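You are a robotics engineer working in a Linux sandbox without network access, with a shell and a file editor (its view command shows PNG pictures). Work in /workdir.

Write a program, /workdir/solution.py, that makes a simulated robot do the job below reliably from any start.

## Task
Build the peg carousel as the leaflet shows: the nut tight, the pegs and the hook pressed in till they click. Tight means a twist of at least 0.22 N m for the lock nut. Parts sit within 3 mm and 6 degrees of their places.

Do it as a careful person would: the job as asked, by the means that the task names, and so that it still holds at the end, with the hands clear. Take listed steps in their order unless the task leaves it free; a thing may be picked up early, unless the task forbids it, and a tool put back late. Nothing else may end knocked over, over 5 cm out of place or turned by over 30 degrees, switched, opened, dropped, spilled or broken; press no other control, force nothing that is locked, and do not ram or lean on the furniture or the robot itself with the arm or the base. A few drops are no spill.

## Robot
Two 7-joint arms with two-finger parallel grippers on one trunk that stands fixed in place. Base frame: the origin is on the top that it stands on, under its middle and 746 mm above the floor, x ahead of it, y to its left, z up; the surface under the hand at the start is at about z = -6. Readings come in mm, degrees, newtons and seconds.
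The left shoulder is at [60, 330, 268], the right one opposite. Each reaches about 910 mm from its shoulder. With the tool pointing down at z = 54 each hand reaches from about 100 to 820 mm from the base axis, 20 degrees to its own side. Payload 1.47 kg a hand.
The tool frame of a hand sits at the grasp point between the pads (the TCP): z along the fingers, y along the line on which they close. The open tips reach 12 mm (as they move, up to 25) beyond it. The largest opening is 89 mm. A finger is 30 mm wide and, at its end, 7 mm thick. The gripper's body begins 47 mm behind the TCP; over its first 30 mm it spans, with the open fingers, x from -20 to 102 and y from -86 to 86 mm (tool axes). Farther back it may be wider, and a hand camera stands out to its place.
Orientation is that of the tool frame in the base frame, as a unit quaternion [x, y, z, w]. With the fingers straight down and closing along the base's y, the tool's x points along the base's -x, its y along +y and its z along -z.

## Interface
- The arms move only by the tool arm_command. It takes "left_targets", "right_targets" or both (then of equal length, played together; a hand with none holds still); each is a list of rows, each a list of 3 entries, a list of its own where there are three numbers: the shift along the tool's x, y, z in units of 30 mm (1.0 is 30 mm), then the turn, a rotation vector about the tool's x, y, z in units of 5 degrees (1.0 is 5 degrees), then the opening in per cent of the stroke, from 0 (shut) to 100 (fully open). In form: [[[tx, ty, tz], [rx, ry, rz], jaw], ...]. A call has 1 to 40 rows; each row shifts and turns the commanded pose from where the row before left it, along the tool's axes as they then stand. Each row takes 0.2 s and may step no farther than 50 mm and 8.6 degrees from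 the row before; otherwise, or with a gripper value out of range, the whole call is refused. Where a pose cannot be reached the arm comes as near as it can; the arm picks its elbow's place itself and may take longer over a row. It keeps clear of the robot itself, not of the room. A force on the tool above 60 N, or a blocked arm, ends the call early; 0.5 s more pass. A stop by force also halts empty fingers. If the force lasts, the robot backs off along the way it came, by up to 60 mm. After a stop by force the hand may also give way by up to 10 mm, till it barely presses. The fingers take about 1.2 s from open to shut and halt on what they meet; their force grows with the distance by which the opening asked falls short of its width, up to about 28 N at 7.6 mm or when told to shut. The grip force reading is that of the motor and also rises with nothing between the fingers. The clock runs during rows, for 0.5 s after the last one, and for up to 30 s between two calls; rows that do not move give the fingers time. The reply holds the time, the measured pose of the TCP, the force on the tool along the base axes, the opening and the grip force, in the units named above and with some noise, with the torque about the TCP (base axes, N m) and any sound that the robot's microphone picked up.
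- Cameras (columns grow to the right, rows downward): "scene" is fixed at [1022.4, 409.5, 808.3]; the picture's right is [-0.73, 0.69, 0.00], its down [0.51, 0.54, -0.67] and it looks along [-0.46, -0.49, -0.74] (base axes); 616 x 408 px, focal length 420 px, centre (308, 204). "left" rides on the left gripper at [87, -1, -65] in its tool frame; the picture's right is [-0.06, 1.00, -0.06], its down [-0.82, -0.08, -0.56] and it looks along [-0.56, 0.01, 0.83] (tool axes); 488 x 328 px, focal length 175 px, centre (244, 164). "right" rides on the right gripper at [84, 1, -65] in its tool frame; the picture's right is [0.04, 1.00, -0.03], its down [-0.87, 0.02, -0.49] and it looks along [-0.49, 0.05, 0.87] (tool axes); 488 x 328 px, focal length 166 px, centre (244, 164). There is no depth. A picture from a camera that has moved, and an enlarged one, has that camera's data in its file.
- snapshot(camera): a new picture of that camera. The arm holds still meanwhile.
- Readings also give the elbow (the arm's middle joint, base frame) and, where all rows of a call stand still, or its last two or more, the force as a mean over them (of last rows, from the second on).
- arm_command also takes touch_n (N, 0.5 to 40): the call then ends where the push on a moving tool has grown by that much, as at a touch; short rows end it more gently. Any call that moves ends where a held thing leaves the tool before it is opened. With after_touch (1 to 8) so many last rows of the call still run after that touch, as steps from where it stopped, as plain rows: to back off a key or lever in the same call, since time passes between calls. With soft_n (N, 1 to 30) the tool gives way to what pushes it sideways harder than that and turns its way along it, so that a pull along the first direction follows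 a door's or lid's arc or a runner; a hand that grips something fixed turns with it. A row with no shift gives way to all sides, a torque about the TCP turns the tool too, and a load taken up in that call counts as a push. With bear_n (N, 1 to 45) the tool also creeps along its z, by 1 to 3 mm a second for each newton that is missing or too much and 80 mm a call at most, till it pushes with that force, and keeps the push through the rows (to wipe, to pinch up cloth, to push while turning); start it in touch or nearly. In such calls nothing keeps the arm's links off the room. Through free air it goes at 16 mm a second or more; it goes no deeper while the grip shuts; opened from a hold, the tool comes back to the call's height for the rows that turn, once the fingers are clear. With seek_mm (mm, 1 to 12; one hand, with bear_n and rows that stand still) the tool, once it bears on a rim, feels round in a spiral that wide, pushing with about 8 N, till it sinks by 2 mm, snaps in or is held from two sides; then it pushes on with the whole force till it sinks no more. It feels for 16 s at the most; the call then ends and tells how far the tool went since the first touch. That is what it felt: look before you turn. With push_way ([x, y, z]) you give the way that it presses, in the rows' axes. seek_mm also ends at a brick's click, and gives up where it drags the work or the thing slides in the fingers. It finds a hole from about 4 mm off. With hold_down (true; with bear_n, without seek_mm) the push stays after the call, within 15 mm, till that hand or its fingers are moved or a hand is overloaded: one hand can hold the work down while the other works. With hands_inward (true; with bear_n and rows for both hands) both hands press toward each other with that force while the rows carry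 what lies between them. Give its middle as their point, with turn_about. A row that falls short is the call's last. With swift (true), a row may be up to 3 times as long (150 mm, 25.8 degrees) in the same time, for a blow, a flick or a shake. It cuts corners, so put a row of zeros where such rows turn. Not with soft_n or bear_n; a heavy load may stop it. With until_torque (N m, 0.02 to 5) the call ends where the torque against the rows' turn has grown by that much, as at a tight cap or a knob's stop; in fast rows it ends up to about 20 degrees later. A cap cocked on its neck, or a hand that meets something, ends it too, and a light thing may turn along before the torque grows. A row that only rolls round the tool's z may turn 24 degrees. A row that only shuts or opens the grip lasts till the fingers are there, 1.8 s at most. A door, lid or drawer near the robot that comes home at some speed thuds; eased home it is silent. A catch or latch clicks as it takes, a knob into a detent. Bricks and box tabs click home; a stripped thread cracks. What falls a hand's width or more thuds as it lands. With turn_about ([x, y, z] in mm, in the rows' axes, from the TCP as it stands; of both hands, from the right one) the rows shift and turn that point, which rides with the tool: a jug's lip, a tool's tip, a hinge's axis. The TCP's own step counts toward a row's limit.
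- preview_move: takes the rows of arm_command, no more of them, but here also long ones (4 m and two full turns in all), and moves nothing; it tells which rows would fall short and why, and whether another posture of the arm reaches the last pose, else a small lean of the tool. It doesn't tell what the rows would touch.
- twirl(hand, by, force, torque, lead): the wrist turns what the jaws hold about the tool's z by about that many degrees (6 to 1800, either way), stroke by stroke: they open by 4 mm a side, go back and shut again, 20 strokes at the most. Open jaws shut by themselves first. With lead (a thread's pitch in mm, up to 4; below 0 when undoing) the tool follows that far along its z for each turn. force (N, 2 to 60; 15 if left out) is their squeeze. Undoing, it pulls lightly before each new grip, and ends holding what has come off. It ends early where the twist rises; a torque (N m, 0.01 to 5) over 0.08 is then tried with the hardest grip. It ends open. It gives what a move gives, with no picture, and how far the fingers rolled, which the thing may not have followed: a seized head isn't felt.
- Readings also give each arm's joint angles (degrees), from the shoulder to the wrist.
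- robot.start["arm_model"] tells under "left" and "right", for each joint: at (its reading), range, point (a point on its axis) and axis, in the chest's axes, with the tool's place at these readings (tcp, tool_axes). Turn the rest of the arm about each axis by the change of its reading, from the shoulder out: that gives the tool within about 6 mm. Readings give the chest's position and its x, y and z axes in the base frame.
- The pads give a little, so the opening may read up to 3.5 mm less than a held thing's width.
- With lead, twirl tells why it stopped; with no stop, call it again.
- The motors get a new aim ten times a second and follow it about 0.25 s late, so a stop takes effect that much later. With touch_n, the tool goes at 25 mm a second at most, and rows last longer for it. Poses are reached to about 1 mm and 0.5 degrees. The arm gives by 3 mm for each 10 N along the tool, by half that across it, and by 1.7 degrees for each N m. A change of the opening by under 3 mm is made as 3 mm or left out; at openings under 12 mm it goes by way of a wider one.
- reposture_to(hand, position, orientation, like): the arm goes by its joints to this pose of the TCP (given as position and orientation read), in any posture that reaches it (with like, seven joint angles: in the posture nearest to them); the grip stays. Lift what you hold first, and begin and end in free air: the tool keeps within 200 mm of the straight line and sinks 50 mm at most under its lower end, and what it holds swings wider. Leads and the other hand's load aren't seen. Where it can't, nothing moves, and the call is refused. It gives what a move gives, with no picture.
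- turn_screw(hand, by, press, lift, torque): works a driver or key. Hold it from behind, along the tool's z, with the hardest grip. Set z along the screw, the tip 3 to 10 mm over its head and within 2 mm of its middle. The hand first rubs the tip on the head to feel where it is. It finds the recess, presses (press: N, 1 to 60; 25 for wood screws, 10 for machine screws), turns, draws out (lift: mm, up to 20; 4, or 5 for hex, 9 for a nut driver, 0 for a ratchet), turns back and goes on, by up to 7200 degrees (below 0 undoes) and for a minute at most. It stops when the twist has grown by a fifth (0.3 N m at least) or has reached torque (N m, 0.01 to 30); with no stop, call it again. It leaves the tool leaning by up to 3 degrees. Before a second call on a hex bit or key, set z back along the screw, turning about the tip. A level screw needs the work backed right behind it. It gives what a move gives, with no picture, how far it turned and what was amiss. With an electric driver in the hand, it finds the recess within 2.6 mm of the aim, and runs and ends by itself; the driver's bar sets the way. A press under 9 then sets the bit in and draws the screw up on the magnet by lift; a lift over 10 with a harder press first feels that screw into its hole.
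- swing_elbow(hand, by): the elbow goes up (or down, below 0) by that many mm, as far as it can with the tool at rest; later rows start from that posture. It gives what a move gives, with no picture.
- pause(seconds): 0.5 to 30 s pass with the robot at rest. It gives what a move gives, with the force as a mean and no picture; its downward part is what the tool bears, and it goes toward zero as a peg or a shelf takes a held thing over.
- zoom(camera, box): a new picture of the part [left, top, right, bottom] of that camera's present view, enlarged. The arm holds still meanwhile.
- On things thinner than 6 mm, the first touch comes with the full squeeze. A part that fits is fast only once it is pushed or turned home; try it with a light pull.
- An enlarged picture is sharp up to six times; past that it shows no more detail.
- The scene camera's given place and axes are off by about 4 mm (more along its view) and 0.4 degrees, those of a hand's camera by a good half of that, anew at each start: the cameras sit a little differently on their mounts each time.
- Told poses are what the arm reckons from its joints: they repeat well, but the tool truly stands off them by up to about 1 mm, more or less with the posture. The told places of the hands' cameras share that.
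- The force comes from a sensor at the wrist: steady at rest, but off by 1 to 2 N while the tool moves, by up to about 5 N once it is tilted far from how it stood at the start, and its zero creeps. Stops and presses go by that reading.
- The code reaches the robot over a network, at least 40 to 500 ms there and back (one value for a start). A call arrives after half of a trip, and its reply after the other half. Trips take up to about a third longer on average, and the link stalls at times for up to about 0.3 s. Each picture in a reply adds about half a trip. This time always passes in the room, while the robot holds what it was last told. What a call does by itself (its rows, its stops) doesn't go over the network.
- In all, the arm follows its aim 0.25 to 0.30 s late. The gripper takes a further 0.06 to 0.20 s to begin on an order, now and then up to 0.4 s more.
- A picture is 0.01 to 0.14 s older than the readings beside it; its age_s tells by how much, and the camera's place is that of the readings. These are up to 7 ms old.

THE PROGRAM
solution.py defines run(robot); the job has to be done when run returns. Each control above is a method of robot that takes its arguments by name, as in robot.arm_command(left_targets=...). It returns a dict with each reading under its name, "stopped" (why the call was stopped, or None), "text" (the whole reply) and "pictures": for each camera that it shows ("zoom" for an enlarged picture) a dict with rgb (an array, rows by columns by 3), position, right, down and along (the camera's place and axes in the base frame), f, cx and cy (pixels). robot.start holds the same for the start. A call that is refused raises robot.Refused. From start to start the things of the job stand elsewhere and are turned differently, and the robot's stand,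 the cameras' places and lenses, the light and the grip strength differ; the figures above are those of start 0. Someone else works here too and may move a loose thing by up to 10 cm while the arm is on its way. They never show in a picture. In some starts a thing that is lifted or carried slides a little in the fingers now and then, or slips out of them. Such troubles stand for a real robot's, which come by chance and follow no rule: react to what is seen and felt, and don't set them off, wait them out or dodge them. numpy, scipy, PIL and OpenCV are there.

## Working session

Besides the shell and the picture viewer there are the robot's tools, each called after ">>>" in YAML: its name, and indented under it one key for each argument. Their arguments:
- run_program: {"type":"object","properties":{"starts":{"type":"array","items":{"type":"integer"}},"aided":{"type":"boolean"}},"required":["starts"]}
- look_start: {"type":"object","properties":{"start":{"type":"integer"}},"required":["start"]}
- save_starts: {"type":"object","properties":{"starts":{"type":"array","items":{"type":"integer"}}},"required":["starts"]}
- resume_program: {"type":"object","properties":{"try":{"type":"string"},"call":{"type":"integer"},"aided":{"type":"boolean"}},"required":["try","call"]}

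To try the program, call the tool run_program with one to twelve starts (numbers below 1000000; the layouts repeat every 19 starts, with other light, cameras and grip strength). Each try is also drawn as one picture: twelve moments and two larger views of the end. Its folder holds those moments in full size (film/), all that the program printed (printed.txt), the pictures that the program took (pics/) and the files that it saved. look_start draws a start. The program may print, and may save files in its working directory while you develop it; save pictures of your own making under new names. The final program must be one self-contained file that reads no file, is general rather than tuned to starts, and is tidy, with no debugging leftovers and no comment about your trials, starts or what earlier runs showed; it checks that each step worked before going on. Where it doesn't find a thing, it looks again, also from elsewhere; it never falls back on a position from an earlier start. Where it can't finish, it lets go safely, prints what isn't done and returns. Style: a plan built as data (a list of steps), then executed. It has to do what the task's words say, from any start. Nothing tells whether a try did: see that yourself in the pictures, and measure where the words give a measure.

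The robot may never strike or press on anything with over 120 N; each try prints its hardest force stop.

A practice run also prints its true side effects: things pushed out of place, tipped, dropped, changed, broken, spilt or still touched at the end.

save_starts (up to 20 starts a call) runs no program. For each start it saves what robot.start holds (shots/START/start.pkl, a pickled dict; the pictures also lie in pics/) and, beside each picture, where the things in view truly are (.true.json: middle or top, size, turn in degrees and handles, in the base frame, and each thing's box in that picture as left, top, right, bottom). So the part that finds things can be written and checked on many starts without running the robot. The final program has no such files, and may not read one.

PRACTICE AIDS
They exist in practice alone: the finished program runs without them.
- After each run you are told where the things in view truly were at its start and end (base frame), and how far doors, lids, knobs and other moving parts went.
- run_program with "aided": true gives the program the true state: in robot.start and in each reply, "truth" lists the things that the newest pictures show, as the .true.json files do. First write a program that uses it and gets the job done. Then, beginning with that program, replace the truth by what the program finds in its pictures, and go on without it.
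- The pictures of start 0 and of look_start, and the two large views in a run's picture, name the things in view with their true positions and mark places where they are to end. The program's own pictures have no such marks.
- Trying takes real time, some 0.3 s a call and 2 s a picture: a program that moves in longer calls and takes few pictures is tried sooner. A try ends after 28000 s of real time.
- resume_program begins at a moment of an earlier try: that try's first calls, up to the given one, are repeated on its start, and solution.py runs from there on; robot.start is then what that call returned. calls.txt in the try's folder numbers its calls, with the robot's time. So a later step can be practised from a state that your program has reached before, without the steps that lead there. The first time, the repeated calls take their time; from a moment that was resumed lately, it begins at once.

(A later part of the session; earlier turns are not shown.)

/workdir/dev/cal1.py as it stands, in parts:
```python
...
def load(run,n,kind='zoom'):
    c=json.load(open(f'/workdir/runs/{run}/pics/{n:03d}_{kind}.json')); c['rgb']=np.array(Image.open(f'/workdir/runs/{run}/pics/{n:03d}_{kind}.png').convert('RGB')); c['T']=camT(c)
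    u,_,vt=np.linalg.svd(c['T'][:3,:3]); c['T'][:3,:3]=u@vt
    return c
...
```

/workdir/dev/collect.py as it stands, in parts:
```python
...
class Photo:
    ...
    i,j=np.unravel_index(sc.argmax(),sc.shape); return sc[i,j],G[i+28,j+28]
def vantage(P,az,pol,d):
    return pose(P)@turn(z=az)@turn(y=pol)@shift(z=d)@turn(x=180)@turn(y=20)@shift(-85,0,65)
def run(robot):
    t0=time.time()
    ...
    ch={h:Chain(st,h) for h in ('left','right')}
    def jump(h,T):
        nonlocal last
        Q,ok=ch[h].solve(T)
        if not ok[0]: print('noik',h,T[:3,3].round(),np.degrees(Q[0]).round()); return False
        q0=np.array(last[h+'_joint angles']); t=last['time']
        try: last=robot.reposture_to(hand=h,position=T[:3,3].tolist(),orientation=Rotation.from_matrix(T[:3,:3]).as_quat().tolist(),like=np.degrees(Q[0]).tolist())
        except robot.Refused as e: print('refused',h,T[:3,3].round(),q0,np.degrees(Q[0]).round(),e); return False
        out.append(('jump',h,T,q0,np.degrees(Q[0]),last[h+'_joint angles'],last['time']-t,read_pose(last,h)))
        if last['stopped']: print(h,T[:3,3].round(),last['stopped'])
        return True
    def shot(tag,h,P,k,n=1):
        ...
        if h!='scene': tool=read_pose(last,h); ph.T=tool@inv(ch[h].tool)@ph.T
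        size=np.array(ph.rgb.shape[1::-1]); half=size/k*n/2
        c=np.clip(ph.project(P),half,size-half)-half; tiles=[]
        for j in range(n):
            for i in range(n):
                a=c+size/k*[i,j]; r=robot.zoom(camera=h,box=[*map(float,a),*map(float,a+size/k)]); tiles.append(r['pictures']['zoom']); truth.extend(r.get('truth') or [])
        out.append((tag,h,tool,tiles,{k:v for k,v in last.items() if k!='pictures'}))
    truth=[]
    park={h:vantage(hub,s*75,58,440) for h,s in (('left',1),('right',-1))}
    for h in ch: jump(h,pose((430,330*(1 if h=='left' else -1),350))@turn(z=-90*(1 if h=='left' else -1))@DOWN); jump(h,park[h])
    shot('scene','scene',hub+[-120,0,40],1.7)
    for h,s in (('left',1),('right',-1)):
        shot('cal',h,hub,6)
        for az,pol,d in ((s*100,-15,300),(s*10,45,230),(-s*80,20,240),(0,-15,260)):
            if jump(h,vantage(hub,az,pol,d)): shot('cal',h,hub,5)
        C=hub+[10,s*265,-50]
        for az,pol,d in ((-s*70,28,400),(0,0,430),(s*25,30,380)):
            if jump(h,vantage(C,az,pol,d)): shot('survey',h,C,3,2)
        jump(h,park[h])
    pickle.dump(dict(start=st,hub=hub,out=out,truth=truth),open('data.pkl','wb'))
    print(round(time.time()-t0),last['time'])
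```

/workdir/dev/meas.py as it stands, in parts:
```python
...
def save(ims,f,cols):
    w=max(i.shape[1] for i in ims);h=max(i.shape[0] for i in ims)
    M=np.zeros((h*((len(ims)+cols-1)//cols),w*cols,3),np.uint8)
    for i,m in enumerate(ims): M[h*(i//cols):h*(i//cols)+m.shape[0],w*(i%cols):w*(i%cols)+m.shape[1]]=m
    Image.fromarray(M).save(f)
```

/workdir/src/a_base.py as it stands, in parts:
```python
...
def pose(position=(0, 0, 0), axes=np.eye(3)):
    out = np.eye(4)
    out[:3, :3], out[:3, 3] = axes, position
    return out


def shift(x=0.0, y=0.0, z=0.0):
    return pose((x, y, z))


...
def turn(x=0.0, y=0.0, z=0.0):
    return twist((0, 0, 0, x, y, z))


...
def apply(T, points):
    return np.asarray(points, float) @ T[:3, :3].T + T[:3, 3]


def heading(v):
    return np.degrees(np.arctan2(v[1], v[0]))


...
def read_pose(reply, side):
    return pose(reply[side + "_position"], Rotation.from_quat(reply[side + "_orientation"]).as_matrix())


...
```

```bash
cd /workdir && cat > tmp/show1.py <<'EOF'
import sys,pickle,numpy as np
from PIL import Image
d=pickle.load(open(f'runs/{sys.argv[1]}/data.pkl','rb'))
sv=[];cal=[]
for o in d['out']:
    if o[0]=='jump':
        if len(sys.argv)>2: print(o[1],o[2][:3,3].round(),o[4].round(),np.round(o[5]-o[4]),round(o[6],1),(o[7]-o[2])[:3,3].round(1))
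    elif o[0]=='survey':
        t=[p['rgb'] for p in o[3]]; sv.append(np.vstack([np.hstack(t[:2]),np.hstack(t[2:])]))
        if len(sys.argv)>2: print([(round(p['f'],1),round(p['cx'],2),round(p['cy'],2)) for p in o[3]])
    else: cal.append(o[3][0]['rgb'])
Image.fromarray(np.vstack([np.hstack(sv[:3]),np.hstack(sv[3:6])])).resize((1952,875)).save('tmp/a.png')
while len(cal)%4: cal.append(0*cal[0])
Image.fromarray(np.vstack([np.hstack(cal[i:i+4]) for i in range(0,len(cal),4)])).save('tmp/b.png')
EOF
python3 tmp/show1.py 012_start1 v
```

```text
left [430. 330. 350.] [  0. -21.   0. 118.  -0.  83.  90.] [-1. -0.  0.  0.  0.  0. -0.] 5.3 [-0.2 -0.1  0.3]
left [623. 257. 300.] [-9. 28.  2. 73. 34. 94. 66.] [-0.  0.  1. -0. -0.  0.  0.] 1.8 [-0.2 -0.9 -0.3]
right [ 430. -330.  350.] [ -0. -21.  -0. 118.   0.  83.  90.] [ 1.  0. -1.  0. -1. -0.  0.] 5.3 [ 0.1 -0.3 -0.5]
right [ 623. -257.  300.] [-9. 28.  2. 73. 34. 94. 66.] [ 1.  0. -2. -0.  1.  0. -1.] 1.8 [ 0.  -0.   0.1]
left [553.   3. 227.] [ 34.  24.  -0.  85.  -0.  70. -46.] [-1. -0.  1. -0. -1.  0.  0.] 3.3 [-0.1 -0.2 -0.2]
left [454.  -0. 215.] [ 46.  -3.   0. 132. -46.  35.  81.] [ 2. -0. -2.  0. -0. -0.  0.] 3.5 [-0.6  0.3  0.3]
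left [596. 176. 317.] [ 19.  21.  -0.  74.  -6.  90. -51.] [-2.  0.  3. -1. -1.  0.  1.] 3.6 [ 0.6  0.1 -0.4]
[(432.8, 520.7, 396.7), (432.5, 32.7, 396.6), (432.8, 520.7, 68.7), (432.5, 32.7, 68.8)]
left [506. 265. 356.] [  9. -21.   0. 123.  -4.  58.  11.] [-0. -0.  0.  0.  0. -0. -0.] 2.6 [-0.4  0.6 -0.4]
[(432.4, 518.5, 397.0), (432.4, 30.7, 397.0), (432.5, 518.6, 69.1), (432.5, 30.6, 69.1)]
left [650. 305. 296.] [ 0. 35.  0. 56.  4. 98. 26.] [-0. -0.  0.  0. -0.  0.  0.] 2.7 [-0.1  0.  -0. ]
[(432.5, 520.1, 397.8), (432.5, 32.1, 397.8), (432.5, 520.1, 70.0), (432.5, 32.1, 70.0)]
left [623. 257. 300.] [-9. 28.  2. 73. 34. 94. 66.] [ 2. -0. -3.  0.  1.  0. -0.] 2.3 [-0.5 -0.5  0.4]
right [553.  -3. 227.] [ 34.  24.  -0.  85.  -0.  71. -46.] [-1.  0.  1. -0. -0.  0.  0.] 3.2 [ 0.3 -0.   0.6]
right [454.  -0. 215.] [ 46.  -3.   1. 132. -46.  35.  81.] [ 2. -0. -2.  0. -1. -0.  0.] 3.5 [-0.5 -0.2 -0.4]
right [ 596. -176.  317.] [ 19.  21.  -0.  74.  -6.  90. -51.] [-2.  0.  2. -0. -1.  0.  1.] 3.7 [ 0.1 -0.3  0.1]
[(518.4, 460.3, 421.8), (518.4, -27.3, 421.8), (518.6, 460.4, 94.0), (518.9, -27.6, 93.9)]
right [ 506. -265.  356.] [  9. -21.   0. 123.  -4.  58.  11.] [-0. -0.  0.  0.  0. -0. -0.] 2.7 [-0.4 -0.2 -0.4]
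[(518.4, 460.9, 421.2), (518.4, -26.7, 421.2), (518.6, 461.0, 93.4), (518.9, -27.0, 93.3)]
right [ 650. -305.  296.] [ 0. 35.  0. 56.  4. 98. 26.] [ 2. -0. -3.  0.  2. -0. -1.] 2.7 [-0.2 -0.2 -0.1]
[(518.9, 461.3, 421.3), (518.6, -26.7, 421.2), (518.9, 461.3, 93.3), (518.6, -26.7, 93.4)]
right [ 623. -257.  300.] [-9. 28.  2. 73. 34. 94. 66.] [ 2. -0. -3.  0.  1.  0. -0.] 2.4 [-0.4 -0.  -0.2]Traceback (most recent call last):
  File "/workdir/tmp/show1.py", line 14, in <module>
    Image.fromarray(np.vstack([np.hstack(cal[i:i+4]) for i in range(0,len(cal),4)])).save('tmp/b.png')
                               ~~~~~~~~~^^^^^^^^^^^^
    return _nx.concatenate(arrs, 1, dtype=dtype, casting=casting)
           ~~~~~~~~~~~~~~~^^^^^^^^^^^^^^^^^^^^^^^^^^^^^^^^^^^^^^^
ValueError: all the input array dimensions except for the concatenation axis must match exactly, but along dimension 0, the array at index 0 has size 408 and the array at index 1 has size 328
```

View /workdir/tmp/a.png

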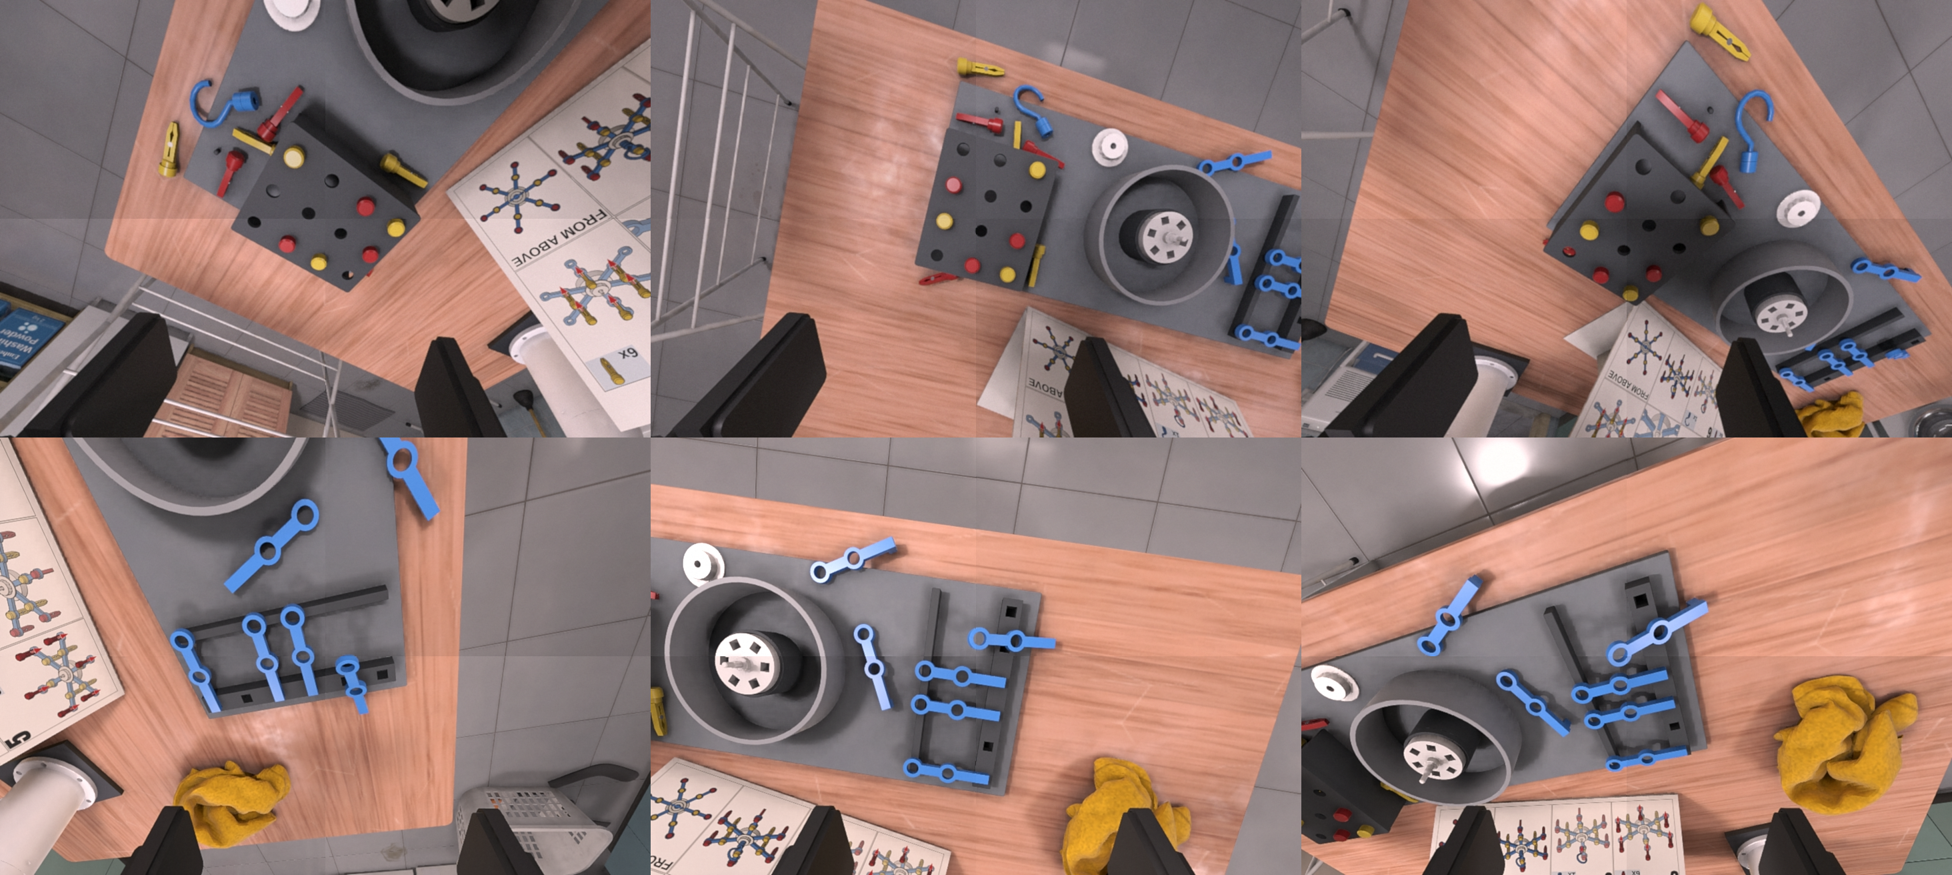

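View /workdir/tmp/b.png

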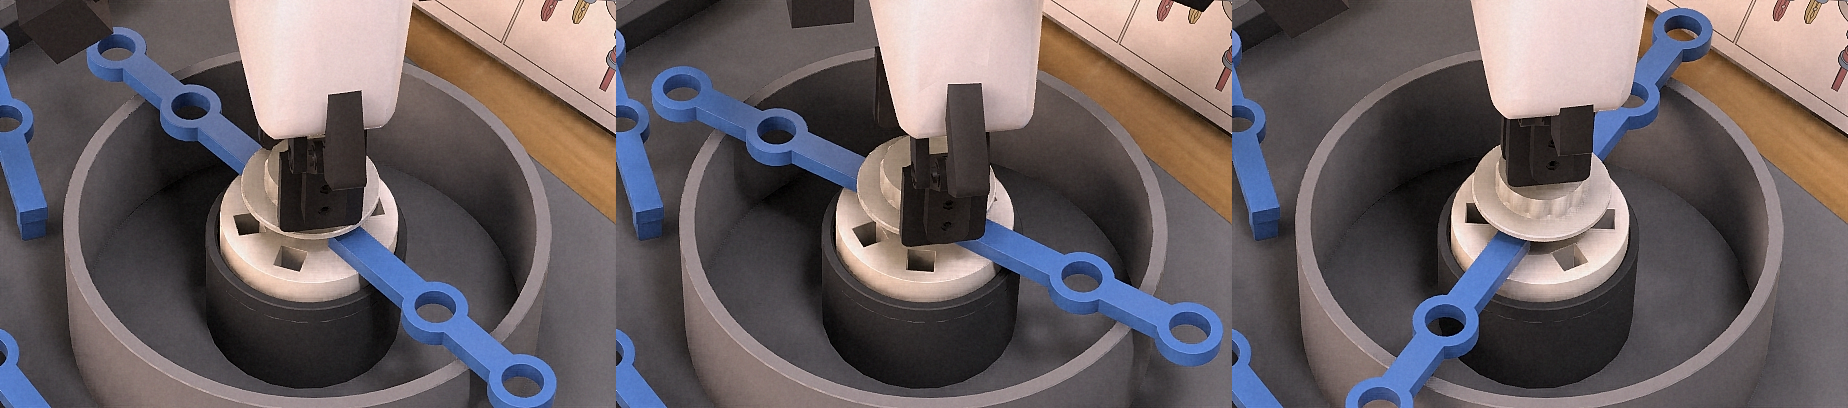

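```bash
cd /workdir
python3 - <<'EOF'
s=open('/workdir/dev/collect.py').read()
s=s.replace('''def vantage(P,az,pol,d):
    return pose(P)@turn(z=az)@turn(y=pol)@shift(z=d)@turn(x=180)@turn(y=20)@shift(-85,0,65)
''','')
s=s.replace('''    def jump(h,T):''','''    def vantage(h,P,az,pol,d):
        return pose(P)@turn(z=az)@turn(y=pol)@shift(z=d)@turn(x=180)@turn(y=20)@pose(-apply(inv(ch[h].tool),st['pictures'][h]['position']))
    def jump(h,T):''')
s=s.replace('vantage(hub','vantage(h,hub').replace('vantage(C','vantage(h,C')
s=s.replace("for az,pol,d in ((s*100,-15,300),(s*10,45,230),(-s*80,20,240),(0,-15,260)):","a0=heading(hub-ch[h].points[0])\n        for az,pol,d in ((a0+s*120,55,230),(a0+s*110,20,180),(a0,-15,230),(a0-s*110,20,180)):")
s=s.replace("((-s*70,28,400),","((-s*90,28,400),")
s=s.replace("shot('cal',h,hub,5)","shot('cal',h,hub,4)")
open('/workdir/dev/collect.py','w').write(s)
EOF
cat src/a_base.py dev/collect.py > solution.py; python3 - <<'EOF'
import sys,pickle; sys.path.insert(0,'/workdir/src')
from a_base import *
M=[]
for st in range(39):
    d=pickle.load(open(f'/workdir/shots/{st}/start.pkl','rb'))
    for h in ('left','right'):
        p=d['pictures'][h]; T=inv(read_pose(d,h)); M.append([*apply(T,p['position']),*(T[:3,:3]@p['along']),(T[:3,:3]@p['right'])[0],p['f'],*p['rgb'].shape[:2]])
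print(np.min(M,0).round(2),np.max(M,0).round(2))
EOF
```

```text
[ 8.170e+01 -5.730e+00 -7.010e+01 -5.900e-01 -7.000e-02  8.100e-01
 -1.000e-01  1.441e+02  3.280e+02  4.880e+02] [ 9.626e+01  6.700e+00 -6.340e+01 -4.400e-01  7.000e-02  9.000e-01
  1.100e-01  1.813e+02  3.280e+02  4.880e+02]
```

>>> run_program:
  starts: [2,3,4,5,6,7,9,11,12,13,14,18]
  aided: true

```text
start 2: the program ran to its end; ended at 58 s after 55 calls; force stops 0; side effects: none; picture: runs/013_start2/film.png
truly, at the start (base frame, mm): carousel arm middle [563.0, -134.0, 25.0], turned -98.0 degrees; carousel arm middle [516.0, -100.0, 25.0], turned 77.0 degrees; carousel arm middle [475.0, -91.0, 25.0], turned 77.0 degrees; carousel arm middle [457.0, 9.0, 16.0], turned -20.0 degrees; carousel arm middle [393.0, -72.0, 25.0], turned 77.0 degrees; carousel arm middle [352.0, -63.0, 25.0], turned 77.0 degrees; hanging peg middle [552.0, 398.0, 50.0], turned 172.0 degrees; hanging peg middle [518.0, 455.0, 50.0], turned -153.0 degrees; hanging peg middle [452.0, 372.0, 50.0], turned 109.0 degrees; hanging peg middle [542.0, 351.0, 50.0], turned -13.0 degrees; hanging peg middle [608.0, 435.0, 50.0], turned 1.0 degrees; hanging peg middle [644.0, 336.0, 19.0], turned -134.0 degrees; hanging peg middle [449.0, 493.0, 18.0], turned 77.0 degrees; hanging peg middle [587.0, 341.0, 50.0], turned -106.0 degrees; hanging peg middle [635.0, 406.0, 19.0], turned -151.0 degrees; hanging peg middle [592.0, 309.0, 19.0], turned 163.0 degrees
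truly, at the end (base frame, mm): carousel arm middle [563.0, -134.0, 25.0], turned -98.0 degrees; carousel arm middle [516.0, -100.0, 25.0], turned 77.0 degrees; carousel arm middle [475.0, -91.0, 25.0], turned 77.0 degrees; carousel arm middle [457.0, 9.0, 16.0], turned -20.0 degrees; carousel arm middle [393.0, -72.0, 25.0], turned 77.0 degrees; carousel arm middle [352.0, -63.0, 25.0], turned 77.0 degrees; hanging peg middle [552.0, 398.0, 50.0], turned 172.0 degrees; hanging peg middle [518.0, 455.0, 50.0], turned -153.0 degrees; hanging peg middle [452.0, 372.0, 50.0], turned 109.0 degrees; hanging peg middle [542.0, 351.0, 50.0], turned -13.0 degrees; hanging peg middle [608.0, 435.0, 50.0], turned 1.0 degrees; hanging peg middle [644.0, 336.0, 19.0], turned -134.0 degrees; hanging peg middle [449.0, 493.0, 18.0], turned 77.0 degrees; hanging peg middle [587.0, 341.0, 50.0], turned -106.0 degrees; hanging peg middle [635.0, 406.0, 19.0], turned -151.0 degrees; hanging peg middle [592.0, 309.0, 19.0], turned 163.0 degrees
60 58.2

start 3: the program ran to its end; ended at 50 s after 55 calls; force stops 0; side effects: none; picture: runs/013_start3/film.png
truly, at the start (base frame, mm): carousel arm middle [637.0, -277.0, 20.0], turned 98.0 degrees; carousel arm middle [563.0, -226.0, 19.0], turned -98.0 degrees; carousel arm middle [459.0, -207.0, 10.0], turned 175.0 degrees; carousel arm middle [512.0, -294.0, 20.0], turned 98.0 degrees; carousel arm middle [470.0, -299.0, 20.0], turned 98.0 degrees; carousel arm middle [453.0, -393.0, 5.0], turned -164.0 degrees; hanging peg middle [506.0, 156.0, 44.0], turned -70.0 degrees; hanging peg middle [613.0, 172.0, 8.0], turned 14.0 degrees; hanging peg middle [369.0, 137.0, 44.0], turned -157.0 degrees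; hanging peg middle [460.0, 150.0, 44.0], turned 146.0 degrees; hanging peg middle [522.0, 261.0, 13.0], turned -89.0 degrees; hanging peg middle [554.0, 170.0, 13.0], turned -132.0 degrees; hanging peg middle [527.0, 210.0, 13.0], turned 178.0 degrees; hanging peg middle [362.0, 185.0, 44.0], turned 167.0 degrees; hanging peg middle [455.0, 101.0, 13.0], turned -2.0 degrees; hanging peg middle [447.0, 245.0, 44.0], turned -32.0 degrees
truly, at the end (base frame, mm): carousel arm middle [637.0, -277.0, 20.0], turned 98.0 degrees; carousel arm middle [563.0, -226.0, 19.0], turned -98.0 degrees; carousel arm middle [459.0, -207.0, 10.0], turned 175.0 degrees; carousel arm middle [512.0, -294.0, 20.0], turned 98.0 degrees; carousel arm middle [470.0, -299.0, 20.0], turned 98.0 degrees; carousel arm middle [453.0, -393.0, 5.0], turned -164.0 degrees; hanging peg middle [506.0, 156.0, 44.0], turned -70.0 degrees; hanging peg middle [613.0, 172.0, 8.0], turned 14.0 degrees; hanging peg middle [369.0, 137.0, 44.0], turned -157.0 degrees; hanging peg middle [460.0, 150.0, 44.0], turned 146.0 degrees; hanging peg middle [522.0, 261.0, 13.0], turned -89.0 degrees; hanging peg middle [554.0, 170.0, 13.0], turned -132.0 degrees; hanging peg middle [527.0, 210.0, 13.0], turned 178.0 degrees; hanging peg middle [362.0, 185.0, 44.0], turned 167.0 degrees; hanging peg middle [455.0, 101.0, 13.0], turned -2.0 degrees; hanging peg middle [447.0, 245.0, 44.0], turned -32.0 degrees
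87 50.0

start 4: the program ran to its end; ended at 55 s after 55 calls; force stops 0; side effects: none; picture: runs/013_start4/film.png
truly, at the start (base frame, mm): carousel arm middle [645.0, -307.0, 17.0], turned -99.0 degrees; carousel arm middle [583.0, -292.0, 18.0], turned 97.0 degrees; carousel arm middle [541.0, -297.0, 18.0], turned 97.0 degrees; carousel arm middle [623.0, -115.0, 8.0], turned 100.0 degrees; carousel arm middle [459.0, -204.0, 8.0], turned -174.0 degrees; carousel arm middle [416.0, -311.0, 18.0], turned 97.0 degrees; hanging peg middle [406.0, 185.0, 42.0], turned -147.0 degrees; hanging peg middle [590.0, 192.0, 11.0], turned -98.0 degrees; hanging peg middle [412.0, 138.0, 42.0], turned 155.0 degrees; hanging peg middle [503.0, 148.0, 42.0], turned 47.0 degrees; hanging peg middle [539.0, 195.0, 11.0], turned -154.0 degrees; hanging peg middle [498.0, 196.0, 42.0], turned 71.0 degrees; hanging peg middle [575.0, 153.0, 11.0], turned -81.0 degrees; hanging peg middle [404.0, 91.0, 11.0], turned -169.0 degrees; hanging peg middle [361.0, 180.0, 42.0], turned -110.0 degrees; hanging peg middle [447.0, 238.0, 42.0], turned -34.0 degrees
truly, at the end (base frame, mm): carousel arm middle [645.0, -307.0, 17.0], turned -99.0 degrees; carousel arm middle [583.0, -292.0, 18.0], turned 97.0 degrees; carousel arm middle [541.0, -297.0, 18.0], turned 97.0 degrees; carousel arm middle [623.0, -115.0, 8.0], turned 100.0 degrees; carousel arm middle [459.0, -204.0, 8.0], turned -174.0 degrees; carousel arm middle [416.0, -311.0, 18.0], turned 97.0 degrees; hanging peg middle [406.0, 185.0, 42.0], turned -147.0 degrees; hanging peg middle [590.0, 192.0, 11.0], turned -98.0 degrees; hanging peg middle [412.0, 138.0, 42.0], turned 155.0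 degrees; hanging peg middle [503.0, 148.0, 42.0], turned 47.0 degrees; hanging peg middle [539.0, 195.0, 11.0], turned -154.0 degrees; hanging peg middle [498.0, 196.0, 42.0], turned 71.0 degrees; hanging peg middle [575.0, 153.0, 11.0], turned -81.0 degrees; hanging peg middle [404.0, 91.0, 11.0], turned -169.0 degrees; hanging peg middle [361.0, 180.0, 42.0], turned -110.0 degrees; hanging peg middle [447.0, 238.0, 42.0], turned -34.0 degrees
87 54.6

start 5: the program ran to its end; ended at 54 s after 55 calls; force stops 0; side effects: none; picture: runs/013_start5/film.png
truly, at the start (base frame, mm): carousel arm middle [640.0, -295.0, 19.0], turned 94.0 degrees; carousel arm middle [598.0, -298.0, 19.0], turned 94.0 degrees; carousel arm middle [511.0, -303.0, 9.0], turned 157.0 degrees; carousel arm middle [686.0, -382.0, -2.0], turned 21.0 degrees; carousel arm middle [617.0, -188.0, 9.0], turned -150.0 degrees; carousel arm middle [380.0, -349.0, 4.0], turned 90.0 degrees; hanging peg middle [400.0, 185.0, 43.0], turned 54.0 degrees; hanging peg middle [443.0, 236.0, 43.0], turned -131.0 degrees; hanging peg middle [569.0, 242.0, 12.0], turned 30.0 degrees; hanging peg middle [495.0, 143.0, 43.0], turned -111.0 degrees; hanging peg middle [397.0, 233.0, 43.0], turned 5.0 degrees; hanging peg middle [540.0, 146.0, 43.0], turned -19.0 degrees; hanging peg middle [534.0, 242.0, 43.0], turned -66.0 degrees; hanging peg middle [403.0, 137.0, 43.0], turned 174.0 degrees; hanging peg middle [537.0, 194.0, 43.0], turned 12.0 degrees; hanging peg middle [574.0, 181.0, 12.0], turned -168.0 degrees
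truly, at the end (base frame, mm): carousel arm middle [640.0, -295.0, 19.0], turned 94.0 degrees; carousel arm middle [598.0, -298.0, 19.0], turned 94.0 degrees; carousel arm middle [511.0, -303.0, 9.0], turned 157.0 degrees; carousel arm middle [686.0, -382.0, -2.0], turned 21.0 degrees; carousel arm middle [617.0, -188.0, 9.0], turned -150.0 degrees; carousel arm middle [380.0, -349.0, 4.0], turned 90.0 degrees; hanging peg middle [400.0, 185.0, 43.0], turned 54.0 degrees; hanging peg middle [443.0, 236.0, 43.0], turned -131.0 degrees; hanging peg middle [569.0, 242.0, 12.0], turned 30.0 degrees; hanging peg middle [495.0, 143.0, 43.0], turned -111.0 degrees; hanging peg middle [397.0, 233.0, 43.0], turned 5.0 degrees; hanging peg middle [540.0, 146.0, 43.0], turned -19.0 degrees; hanging peg middle [534.0, 242.0, 43.0], turned -66.0 degrees; hanging peg middle [403.0, 137.0, 43.0], turned 174.0 degrees; hanging peg middle [537.0, 194.0, 43.0], turned 12.0 degrees; hanging peg middle [574.0, 181.0, 12.0], turned -168.0 degrees
57 53.8

start 6: the program ran to its end; ended at 54 s after 55 calls; force stops 0; side effects: none; picture: runs/013_start6/film.png
truly, at the start (base frame, mm): carousel arm middle [552.0, -434.0, 18.0], turned 68.0 degrees; carousel arm middle [505.0, -371.0, 20.0], turned 75.0 degrees; carousel arm middle [508.0, -249.0, 10.0], turned 163.0 degrees; carousel arm middle [299.0, -432.0, 5.0], turned -1.0 degrees; carousel arm middle [415.0, -418.0, 19.0], turned 3.0 degrees; carousel arm middle [398.0, -205.0, 10.0], turned 98.0 degrees; hanging peg middle [469.0, 150.0, 44.0], turned 68.0 degrees; hanging peg middle [591.0, 68.0, 44.0], turned -111.0 degrees; hanging peg middle [526.0, 184.0, 44.0], turned 24.0 degrees; hanging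 peg middle [482.0, 196.0, 44.0], turned 74.0 degrees; hanging peg middle [615.0, 161.0, 44.0], turned 134.0 degrees; hanging peg middle [659.0, 69.0, 13.0], turned -124.0 degrees; hanging peg middle [546.0, 80.0, 44.0], turned 139.0 degrees; hanging peg middle [502.0, 91.0, 44.0], turned -155.0 degrees; hanging peg middle [569.0, 30.0, 13.0], turned 165.0 degrees; hanging peg middle [600.0, 117.0, 13.0], turned 112.0 degrees
truly, at the end (base frame, mm): carousel arm middle [552.0, -434.0, 18.0], turned 68.0 degrees; carousel arm middle [505.0, -371.0, 20.0], turned 75.0 degrees; carousel arm middle [508.0, -249.0, 10.0], turned 163.0 degrees; carousel arm middle [299.0, -432.0, 5.0], turned -1.0 degrees; carousel arm middle [415.0, -418.0, 19.0], turned 3.0 degrees; carousel arm middle [398.0, -205.0, 10.0], turned 98.0 degrees; hanging peg middle [469.0, 150.0, 44.0], turned 68.0 degrees; hanging peg middle [591.0, 68.0, 44.0], turned -111.0 degrees; hanging peg middle [526.0, 184.0, 44.0], turned 24.0 degrees; hanging peg middle [482.0, 196.0, 44.0], turned 74.0 degrees; hanging peg middle [615.0, 161.0, 44.0], turned 134.0 degrees; hanging peg middle [659.0, 69.0, 13.0], turned -124.0 degrees; hanging peg middle [546.0, 80.0, 44.0], turned 139.0 degrees; hanging peg middle [502.0, 91.0, 44.0], turned -155.0 degrees; hanging peg middle [569.0, 30.0, 13.0], turned 165.0 degrees; hanging peg middle [600.0, 117.0, 13.0], turned 112.0 degrees
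58 54.1

start 7: the program ran to its end; ended at 54 s after 55 calls; force stops 0; side effects: none; picture: runs/013_start7/film.png
truly, at the start (base frame, mm): carousel arm middle [701.0, -79.0, 5.0], turned 134.0 degrees; carousel arm middle [699.0, -239.0, 9.0], turned 165.0 degrees; carousel arm middle [600.0, -139.0, 19.0], turned 99.0 degrees; carousel arm middle [558.0, -145.0, 19.0], turned 99.0 degrees; carousel arm middle [532.0, -28.0, 10.0], turned 30.0 degrees; carousel arm middle [449.0, -210.0, 4.0], turned -99.0 degrees; hanging peg middle [445.0, 337.0, 44.0], turned -6.0 degrees; hanging peg middle [407.0, 283.0, 44.0], turned -106.0 degrees; hanging peg middle [453.0, 290.0, 44.0], turned -69.0 degrees; hanging peg middle [498.0, 297.0, 44.0], turned -160.0 degrees; hanging peg middle [483.0, 392.0, 44.0], turned 66.0 degrees; hanging peg middle [536.0, 351.0, 44.0], turned 29.0 degrees; hanging peg middle [392.0, 377.0, 44.0], turned -6.0 degrees; hanging peg middle [438.0, 385.0, 44.0], turned -42.0 degrees; hanging peg middle [400.0, 330.0, 44.0], turned 108.0 degrees; hanging peg middle [529.0, 399.0, 44.0], turned 45.0 degrees
truly, at the end (base frame, mm): carousel arm middle [701.0, -79.0, 5.0], turned 134.0 degrees; carousel arm middle [699.0, -239.0, 9.0], turned 165.0 degrees; carousel arm middle [600.0, -139.0, 19.0], turned 99.0 degrees; carousel arm middle [558.0, -145.0, 19.0], turned 99.0 degrees; carousel arm middle [532.0, -28.0, 10.0], turned 30.0 degrees; carousel arm middle [449.0, -210.0, 4.0], turned -99.0 degrees; hanging peg middle [445.0, 337.0, 44.0], turned -6.0 degrees; hanging peg middle [407.0, 283.0, 44.0], turned -106.0 degrees; hanging peg middle [453.0, 290.0, 44.0], turned -69.0 degrees; hanging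 peg middle [498.0, 297.0, 44.0], turned -160.0 degrees; hanging peg middle [483.0, 392.0, 44.0], turned 66.0 degrees; hanging peg middle [536.0, 351.0, 44.0], turned 29.0 degrees; hanging peg middle [392.0, 377.0, 44.0], turned -6.0 degrees; hanging peg middle [438.0, 385.0, 44.0], turned -42.0 degrees; hanging peg middle [400.0, 330.0, 44.0], turned 108.0 degrees; hanging peg middle [529.0, 399.0, 44.0], turned 45.0 degrees
58 53.9

start 9: the program ran to its end; ended at 58 s after 55 calls; force stops 0; side effects: none; picture: runs/013_start9/film.png
truly, at the start (base frame, mm): carousel arm middle [673.0, -251.0, 4.0], turned -86.0 degrees; carousel arm middle [605.0, -104.0, 9.0], turned 110.0 degrees; carousel arm middle [523.0, -236.0, 19.0], turned 91.0 degrees; carousel arm middle [481.0, -236.0, 19.0], turned 91.0 degrees; carousel arm middle [416.0, -123.0, 9.0], turned -38.0 degrees; carousel arm middle [363.0, -293.0, 10.0], turned -114.0 degrees; hanging peg middle [436.0, 257.0, 44.0], turned -11.0 degrees; hanging peg middle [577.0, 177.0, 12.0], turned -84.0 degrees; hanging peg middle [564.0, 226.0, 12.0], turned -104.0 degrees; hanging peg middle [482.0, 258.0, 44.0], turned 143.0 degrees; hanging peg middle [527.0, 307.0, 44.0], turned 119.0 degrees; hanging peg middle [634.0, 221.0, 7.0], turned -57.0 degrees; hanging peg middle [564.0, 295.0, 12.0], turned -170.0 degrees; hanging peg middle [390.0, 256.0, 44.0], turned 21.0 degrees; hanging peg middle [391.0, 208.0, 44.0], turned -3.0 degrees; hanging peg middle [481.0, 306.0, 44.0], turned 29.0 degrees
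truly, at the end (base frame, mm): carousel arm middle [673.0, -251.0, 4.0], turned -86.0 degrees; carousel arm middle [605.0, -104.0, 9.0], turned 110.0 degrees; carousel arm middle [523.0, -236.0, 19.0], turned 91.0 degrees; carousel arm middle [481.0, -236.0, 19.0], turned 91.0 degrees; carousel arm middle [416.0, -123.0, 9.0], turned -38.0 degrees; carousel arm middle [363.0, -293.0, 10.0], turned -114.0 degrees; hanging peg middle [436.0, 257.0, 44.0], turned -11.0 degrees; hanging peg middle [577.0, 177.0, 12.0], turned -84.0 degrees; hanging peg middle [564.0, 226.0, 12.0], turned -104.0 degrees; hanging peg middle [482.0, 258.0, 44.0], turned 143.0 degrees; hanging peg middle [527.0, 307.0, 44.0], turned 119.0 degrees; hanging peg middle [634.0, 221.0, 7.0], turned -57.0 degrees; hanging peg middle [564.0, 295.0, 12.0], turned -170.0 degrees; hanging peg middle [390.0, 256.0, 44.0], turned 21.0 degrees; hanging peg middle [391.0, 208.0, 44.0], turned -3.0 degrees; hanging peg middle [481.0, 306.0, 44.0], turned 29.0 degrees
58 57.5

start 11: the program ran to its end; ended at 75 s after 55 calls; force stops 0; side effects: none; picture: runs/013_start11/film.png
truly, at the start (base frame, mm): carousel arm middle [537.0, -374.0, 26.0], turned 57.0 degrees; carousel arm middle [520.0, -520.0, 4.0], turned -7.0 degrees; carousel arm middle [481.0, -362.0, 26.0], turned 76.0 degrees; carousel arm middle [635.0, -207.0, 10.0], turned 42.0 degrees; carousel arm middle [383.0, -421.0, 26.0], turned 77.0 degrees; carousel arm middle [337.0, -354.0, 25.0], turned 59.0 degrees; hanging peg middle [417.0, 94.0, 14.0], turned -131.0 degrees; hanging peg middle [562.0, 134.0, 50.0], turned 172.0 degrees; hanging peg middle [496.0, 51.0, 50.0], turned 161.0 degrees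; hanging peg middle [507.0, 97.0, 50.0], turned -123.0 degrees; hanging peg middle [451.0, 61.0, 50.0], turned 165.0 degrees; hanging peg middle [692.0, 105.0, 19.0], turned -13.0 degrees; hanging peg middle [473.0, 154.0, 50.0], turned 28.0 degrees; hanging peg middle [607.0, 124.0, 50.0], turned -125.0 degrees; hanging peg middle [518.0, 144.0, 50.0], turned 100.0 degrees; hanging peg middle [541.0, 40.0, 50.0], turned 11.0 degrees
truly, at the end (base frame, mm): carousel arm middle [537.0, -374.0, 26.0], turned 57.0 degrees; carousel arm middle [520.0, -520.0, 4.0], turned -7.0 degrees; carousel arm middle [481.0, -362.0, 26.0], turned 76.0 degrees; carousel arm middle [635.0, -207.0, 10.0], turned 42.0 degrees; carousel arm middle [383.0, -421.0, 26.0], turned 77.0 degrees; carousel arm middle [337.0, -354.0, 25.0], turned 59.0 degrees; hanging peg middle [417.0, 94.0, 14.0], turned -131.0 degrees; hanging peg middle [562.0, 134.0, 50.0], turned 172.0 degrees; hanging peg middle [496.0, 51.0, 50.0], turned 161.0 degrees; hanging peg middle [507.0, 97.0, 50.0], turned -123.0 degrees; hanging peg middle [451.0, 61.0, 50.0], turned 165.0 degrees; hanging peg middle [692.0, 105.0, 19.0], turned -13.0 degrees; hanging peg middle [473.0, 154.0, 50.0], turned 28.0 degrees; hanging peg middle [607.0, 124.0, 50.0], turned -125.0 degrees; hanging peg middle [518.0, 144.0, 50.0], turned 100.0 degrees; hanging peg middle [541.0, 40.0, 50.0], turned 11.0 degrees
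72 74.8

start 12: the program ran to its end; ended at 65 s after 55 calls; force stops 0; side effects: none; picture: runs/013_start12/film.png
truly, at the start (base frame, mm): carousel arm middle [566.0, -296.0, 22.0], turned 81.0 degrees; carousel arm middle [525.0, -290.0, 22.0], turned 81.0 degrees; carousel arm middle [592.0, -192.0, 9.0], turned -13.0 degrees; carousel arm middle [442.0, -277.0, 22.0], turned 81.0 degrees; carousel arm middle [401.0, -270.0, 22.0], turned 81.0 degrees; carousel arm middle [359.0, -263.0, 22.0], turned 81.0 degrees; hanging peg middle [483.0, 217.0, 47.0], turned 18.0 degrees; hanging peg middle [536.0, 258.0, 47.0], turned -85.0 degrees; hanging peg middle [621.0, 252.0, 16.0], turned -179.0 degrees; hanging peg middle [615.0, 210.0, 16.0], turned -15.0 degrees; hanging peg middle [647.0, 158.0, 16.0], turned -91.0 degrees; hanging peg middle [566.0, 156.0, 47.0], turned -97.0 degrees; hanging peg middle [403.0, 272.0, 10.0], turned -177.0 degrees; hanging peg middle [396.0, 153.0, 15.0], turned -171.0 degrees; hanging peg middle [438.0, 225.0, 47.0], turned 137.0 degrees; hanging peg middle [574.0, 203.0, 47.0], turned -4.0 degrees
truly, at the end (base frame, mm): carousel arm middle [566.0, -296.0, 22.0], turned 81.0 degrees; carousel arm middle [525.0, -290.0, 22.0], turned 81.0 degrees; carousel arm middle [592.0, -192.0, 9.0], turned -13.0 degrees; carousel arm middle [442.0, -277.0, 22.0], turned 81.0 degrees; carousel arm middle [401.0, -270.0, 22.0], turned 81.0 degrees; carousel arm middle [359.0, -263.0, 22.0], turned 81.0 degrees; hanging peg middle [483.0, 217.0, 47.0], turned 18.0 degrees; hanging peg middle [536.0, 258.0, 47.0], turned -85.0 degrees; hanging peg middle [621.0, 252.0, 16.0], turned -179.0 degrees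; hanging peg middle [615.0, 210.0, 16.0], turned -15.0 degrees; hanging peg middle [647.0, 158.0, 16.0], turned -91.0 degrees; hanging peg middle [566.0, 156.0, 47.0], turned -97.0 degrees; hanging peg middle [403.0, 272.0, 10.0], turned -177.0 degrees; hanging peg middle [396.0, 153.0, 15.0], turned -171.0 degrees; hanging peg middle [438.0, 225.0, 47.0], turned 137.0 degrees; hanging peg middle [574.0, 203.0, 47.0], turned -4.0 degrees
63 64.7

start 13: the program ran to its end; ended at 59 s after 55 calls; force stops 0; side effects: none; picture: runs/013_start13/film.png
truly, at the start (base frame, mm): carousel arm middle [666.0, -208.0, 10.0], turned 116.0 degrees; carousel arm middle [576.0, -152.0, 20.0], turned 101.0 degrees; carousel arm middle [524.0, -141.0, 20.0], turned 106.0 degrees; carousel arm middle [622.0, -6.0, 4.0], turned 125.0 degrees; carousel arm middle [490.0, -247.0, 17.0], turned 86.0 degrees; carousel arm middle [411.0, -183.0, 20.0], turned 101.0 degrees; hanging peg middle [480.0, 395.0, 14.0], turned 34.0 degrees; hanging peg middle [463.0, 281.0, 45.0], turned -20.0 degrees; hanging peg middle [310.0, 350.0, 45.0], turned 161.0 degrees; hanging peg middle [539.0, 291.0, 14.0], turned -155.0 degrees; hanging peg middle [445.0, 376.0, 45.0], turned 114.0 degrees; hanging peg middle [409.0, 320.0, 45.0], turned -46.0 degrees; hanging peg middle [328.0, 255.0, 45.0], turned 168.0 degrees; hanging peg middle [373.0, 264.0, 45.0], turned 163.0 degrees; hanging peg middle [494.0, 310.0, 14.0], turned -179.0 degrees; hanging peg middle [400.0, 367.0, 45.0], turned 102.0 degrees
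truly, at the end (base frame, mm): carousel arm middle [666.0, -208.0, 10.0], turned 116.0 degrees; carousel arm middle [576.0, -152.0, 20.0], turned 101.0 degrees; carousel arm middle [524.0, -141.0, 20.0], turned 106.0 degrees; carousel arm middle [622.0, -6.0, 4.0], turned 125.0 degrees; carousel arm middle [490.0, -247.0, 17.0], turned 86.0 degrees; carousel arm middle [411.0, -183.0, 20.0], turned 101.0 degrees; hanging peg middle [480.0, 395.0, 14.0], turned 34.0 degrees; hanging peg middle [463.0, 281.0, 45.0], turned -20.0 degrees; hanging peg middle [310.0, 350.0, 45.0], turned 161.0 degrees; hanging peg middle [539.0, 291.0, 14.0], turned -155.0 degrees; hanging peg middle [445.0, 376.0, 45.0], turned 114.0 degrees; hanging peg middle [409.0, 320.0, 45.0], turned -46.0 degrees; hanging peg middle [328.0, 255.0, 45.0], turned 168.0 degrees; hanging peg middle [373.0, 264.0, 45.0], turned 163.0 degrees; hanging peg middle [494.0, 310.0, 14.0], turned -179.0 degrees; hanging peg middle [400.0, 367.0, 45.0], turned 102.0 degrees
59 59.0

start 14: the program ran to its end; ended at 48 s after 55 calls; force stops 0; side effects: none; picture: runs/013_start14/film.png
truly, at the start (base frame, mm): carousel arm middle [640.0, 50.0, 5.0], turned 26.0 degrees; carousel arm middle [622.0, -79.0, 17.0], turned 104.0 degrees; carousel arm middle [708.0, -114.0, 8.0], turned -22.0 degrees; carousel arm middle [541.0, -99.0, 17.0], turned 104.0 degrees; carousel arm middle [464.0, -209.0, 1.0], turned 21.0 degrees; carousel arm middle [449.0, -74.0, 17.0], turned 46.0 degrees; hanging peg middle [432.0, 383.0, 42.0], turned -51.0 degrees; hanging peg middle [372.0, 276.0, 10.0], turned -177.0 degrees; hanging peg middle [399.0, 326.0, 42.0], turned 79.0 degrees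; hanging peg middle [530.0, 418.0, 10.0], turned 162.0 degrees; hanging peg middle [466.0, 441.0, 42.0], turned 86.0 degrees; hanging peg middle [388.0, 372.0, 42.0], turned 41.0 degrees; hanging peg middle [332.0, 408.0, 42.0], turned -79.0 degrees; hanging peg middle [354.0, 315.0, 42.0], turned 104.0 degrees; hanging peg middle [477.0, 394.0, 42.0], turned 137.0 degrees; hanging peg middle [559.0, 327.0, 10.0], turned 4.0 degrees
truly, at the end (base frame, mm): carousel arm middle [640.0, 50.0, 5.0], turned 26.0 degrees; carousel arm middle [622.0, -79.0, 17.0], turned 104.0 degrees; carousel arm middle [708.0, -114.0, 8.0], turned -22.0 degrees; carousel arm middle [541.0, -99.0, 17.0], turned 104.0 degrees; carousel arm middle [464.0, -209.0, 1.0], turned 21.0 degrees; carousel arm middle [449.0, -74.0, 17.0], turned 46.0 degrees; hanging peg middle [432.0, 383.0, 42.0], turned -51.0 degrees; hanging peg middle [372.0, 276.0, 10.0], turned -177.0 degrees; hanging peg middle [399.0, 326.0, 42.0], turned 79.0 degrees; hanging peg middle [530.0, 418.0, 10.0], turned 162.0 degrees; hanging peg middle [466.0, 441.0, 42.0], turned 86.0 degrees; hanging peg middle [388.0, 372.0, 42.0], turned 41.0 degrees; hanging peg middle [332.0, 408.0, 42.0], turned -79.0 degrees; hanging peg middle [354.0, 315.0, 42.0], turned 104.0 degrees; hanging peg middle [477.0, 394.0, 42.0], turned 137.0 degrees; hanging peg middle [559.0, 327.0, 10.0], turned 4.0 degrees
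53 48.3

start 18: the program ran to its end; ended at 77 s after 55 calls; force stops 0; side effects: none; picture: runs/013_start18/film.png
truly, at the start (base frame, mm): carousel arm middle [649.0, -289.0, 26.0], turned 91.0 degrees; carousel arm middle [676.0, -139.0, 10.0], turned -165.0 degrees; carousel arm middle [578.0, -239.0, 26.0], turned -114.0 degrees; carousel arm middle [469.0, -195.0, 16.0], turned 170.0 degrees; carousel arm middle [481.0, -293.0, 26.0], turned 91.0 degrees; carousel arm middle [439.0, -294.0, 26.0], turned 91.0 degrees; hanging peg middle [430.0, 201.0, 50.0], turned 24.0 degrees; hanging peg middle [475.0, 249.0, 50.0], turned -62.0 degrees; hanging peg middle [521.0, 250.0, 50.0], turned -170.0 degrees; hanging peg middle [522.0, 154.0, 50.0], turned 0.0 degrees; hanging peg middle [567.0, 251.0, 50.0], turned -145.0 degrees; hanging peg middle [604.0, 216.0, 19.0], turned 123.0 degrees; hanging peg middle [477.0, 153.0, 50.0], turned 25.0 degrees; hanging peg middle [600.0, 252.0, 19.0], turned -108.0 degrees; hanging peg middle [366.0, 126.0, 7.0], turned -5.0 degrees; hanging peg middle [429.0, 249.0, 50.0], turned 22.0 degrees
truly, at the end (base frame, mm): carousel arm middle [649.0, -289.0, 26.0], turned 91.0 degrees; carousel arm middle [676.0, -139.0, 10.0], turned -165.0 degrees; carousel arm middle [578.0, -239.0, 26.0], turned -114.0 degrees; carousel arm middle [469.0, -195.0, 16.0], turned 170.0 degrees; carousel arm middle [481.0, -293.0, 26.0], turned 91.0 degrees; carousel arm middle [439.0, -294.0, 26.0], turned 91.0 degrees; hanging peg middle [430.0, 201.0, 50.0], turned 24.0 degrees; hanging peg middle [475.0, 249.0, 50.0], turned -62.0 degrees; hanging peg middle [521.0, 250.0, 50.0], turned -170.0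 degrees; hanging peg middle [522.0, 154.0, 50.0], turned 0.0 degrees; hanging peg middle [567.0, 251.0, 50.0], turned -145.0 degrees; hanging peg middle [604.0, 216.0, 19.0], turned 123.0 degrees; hanging peg middle [477.0, 153.0, 50.0], turned 25.0 degrees; hanging peg middle [600.0, 252.0, 19.0], turned -108.0 degrees; hanging peg middle [366.0, 126.0, 7.0], turned -5.0 degrees; hanging peg middle [429.0, 249.0, 50.0], turned 22.0 degrees
71 76.9
```

```bash
cd /workdir; ls -la --time-style=full-iso runs/013*/data.pkl | cut -c40-
```

```text
01-04 03:43:01.658309327 +0000 runs/013_start11/data.pkl
01-04 03:43:17.410309991 +0000 runs/013_start12/data.pkl
01-04 03:43:14.978309889 +0000 runs/013_start13/data.pkl
01-04 03:42:40.082308417 +0000 runs/013_start14/data.pkl
01-04 03:43:26.918310393 +0000 runs/013_start18/data.pkl
01-04 03:42:21.094307616 +0000 runs/013_start2/data.pkl
01-04 03:42:50.914308874 +0000 runs/013_start3/data.pkl
01-04 03:42:47.550308732 +0000 runs/013_start4/data.pkl
01-04 03:42:15.882307396 +0000 runs/013_start5/data.pkl
01-04 03:42:42.070308501 +0000 runs/013_start6/data.pkl
01-04 03:42:43.638308567 +0000 runs/013_start7/data.pkl
01-04 03:43:12.846309799 +0000 runs/013_start9/data.pkl
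```

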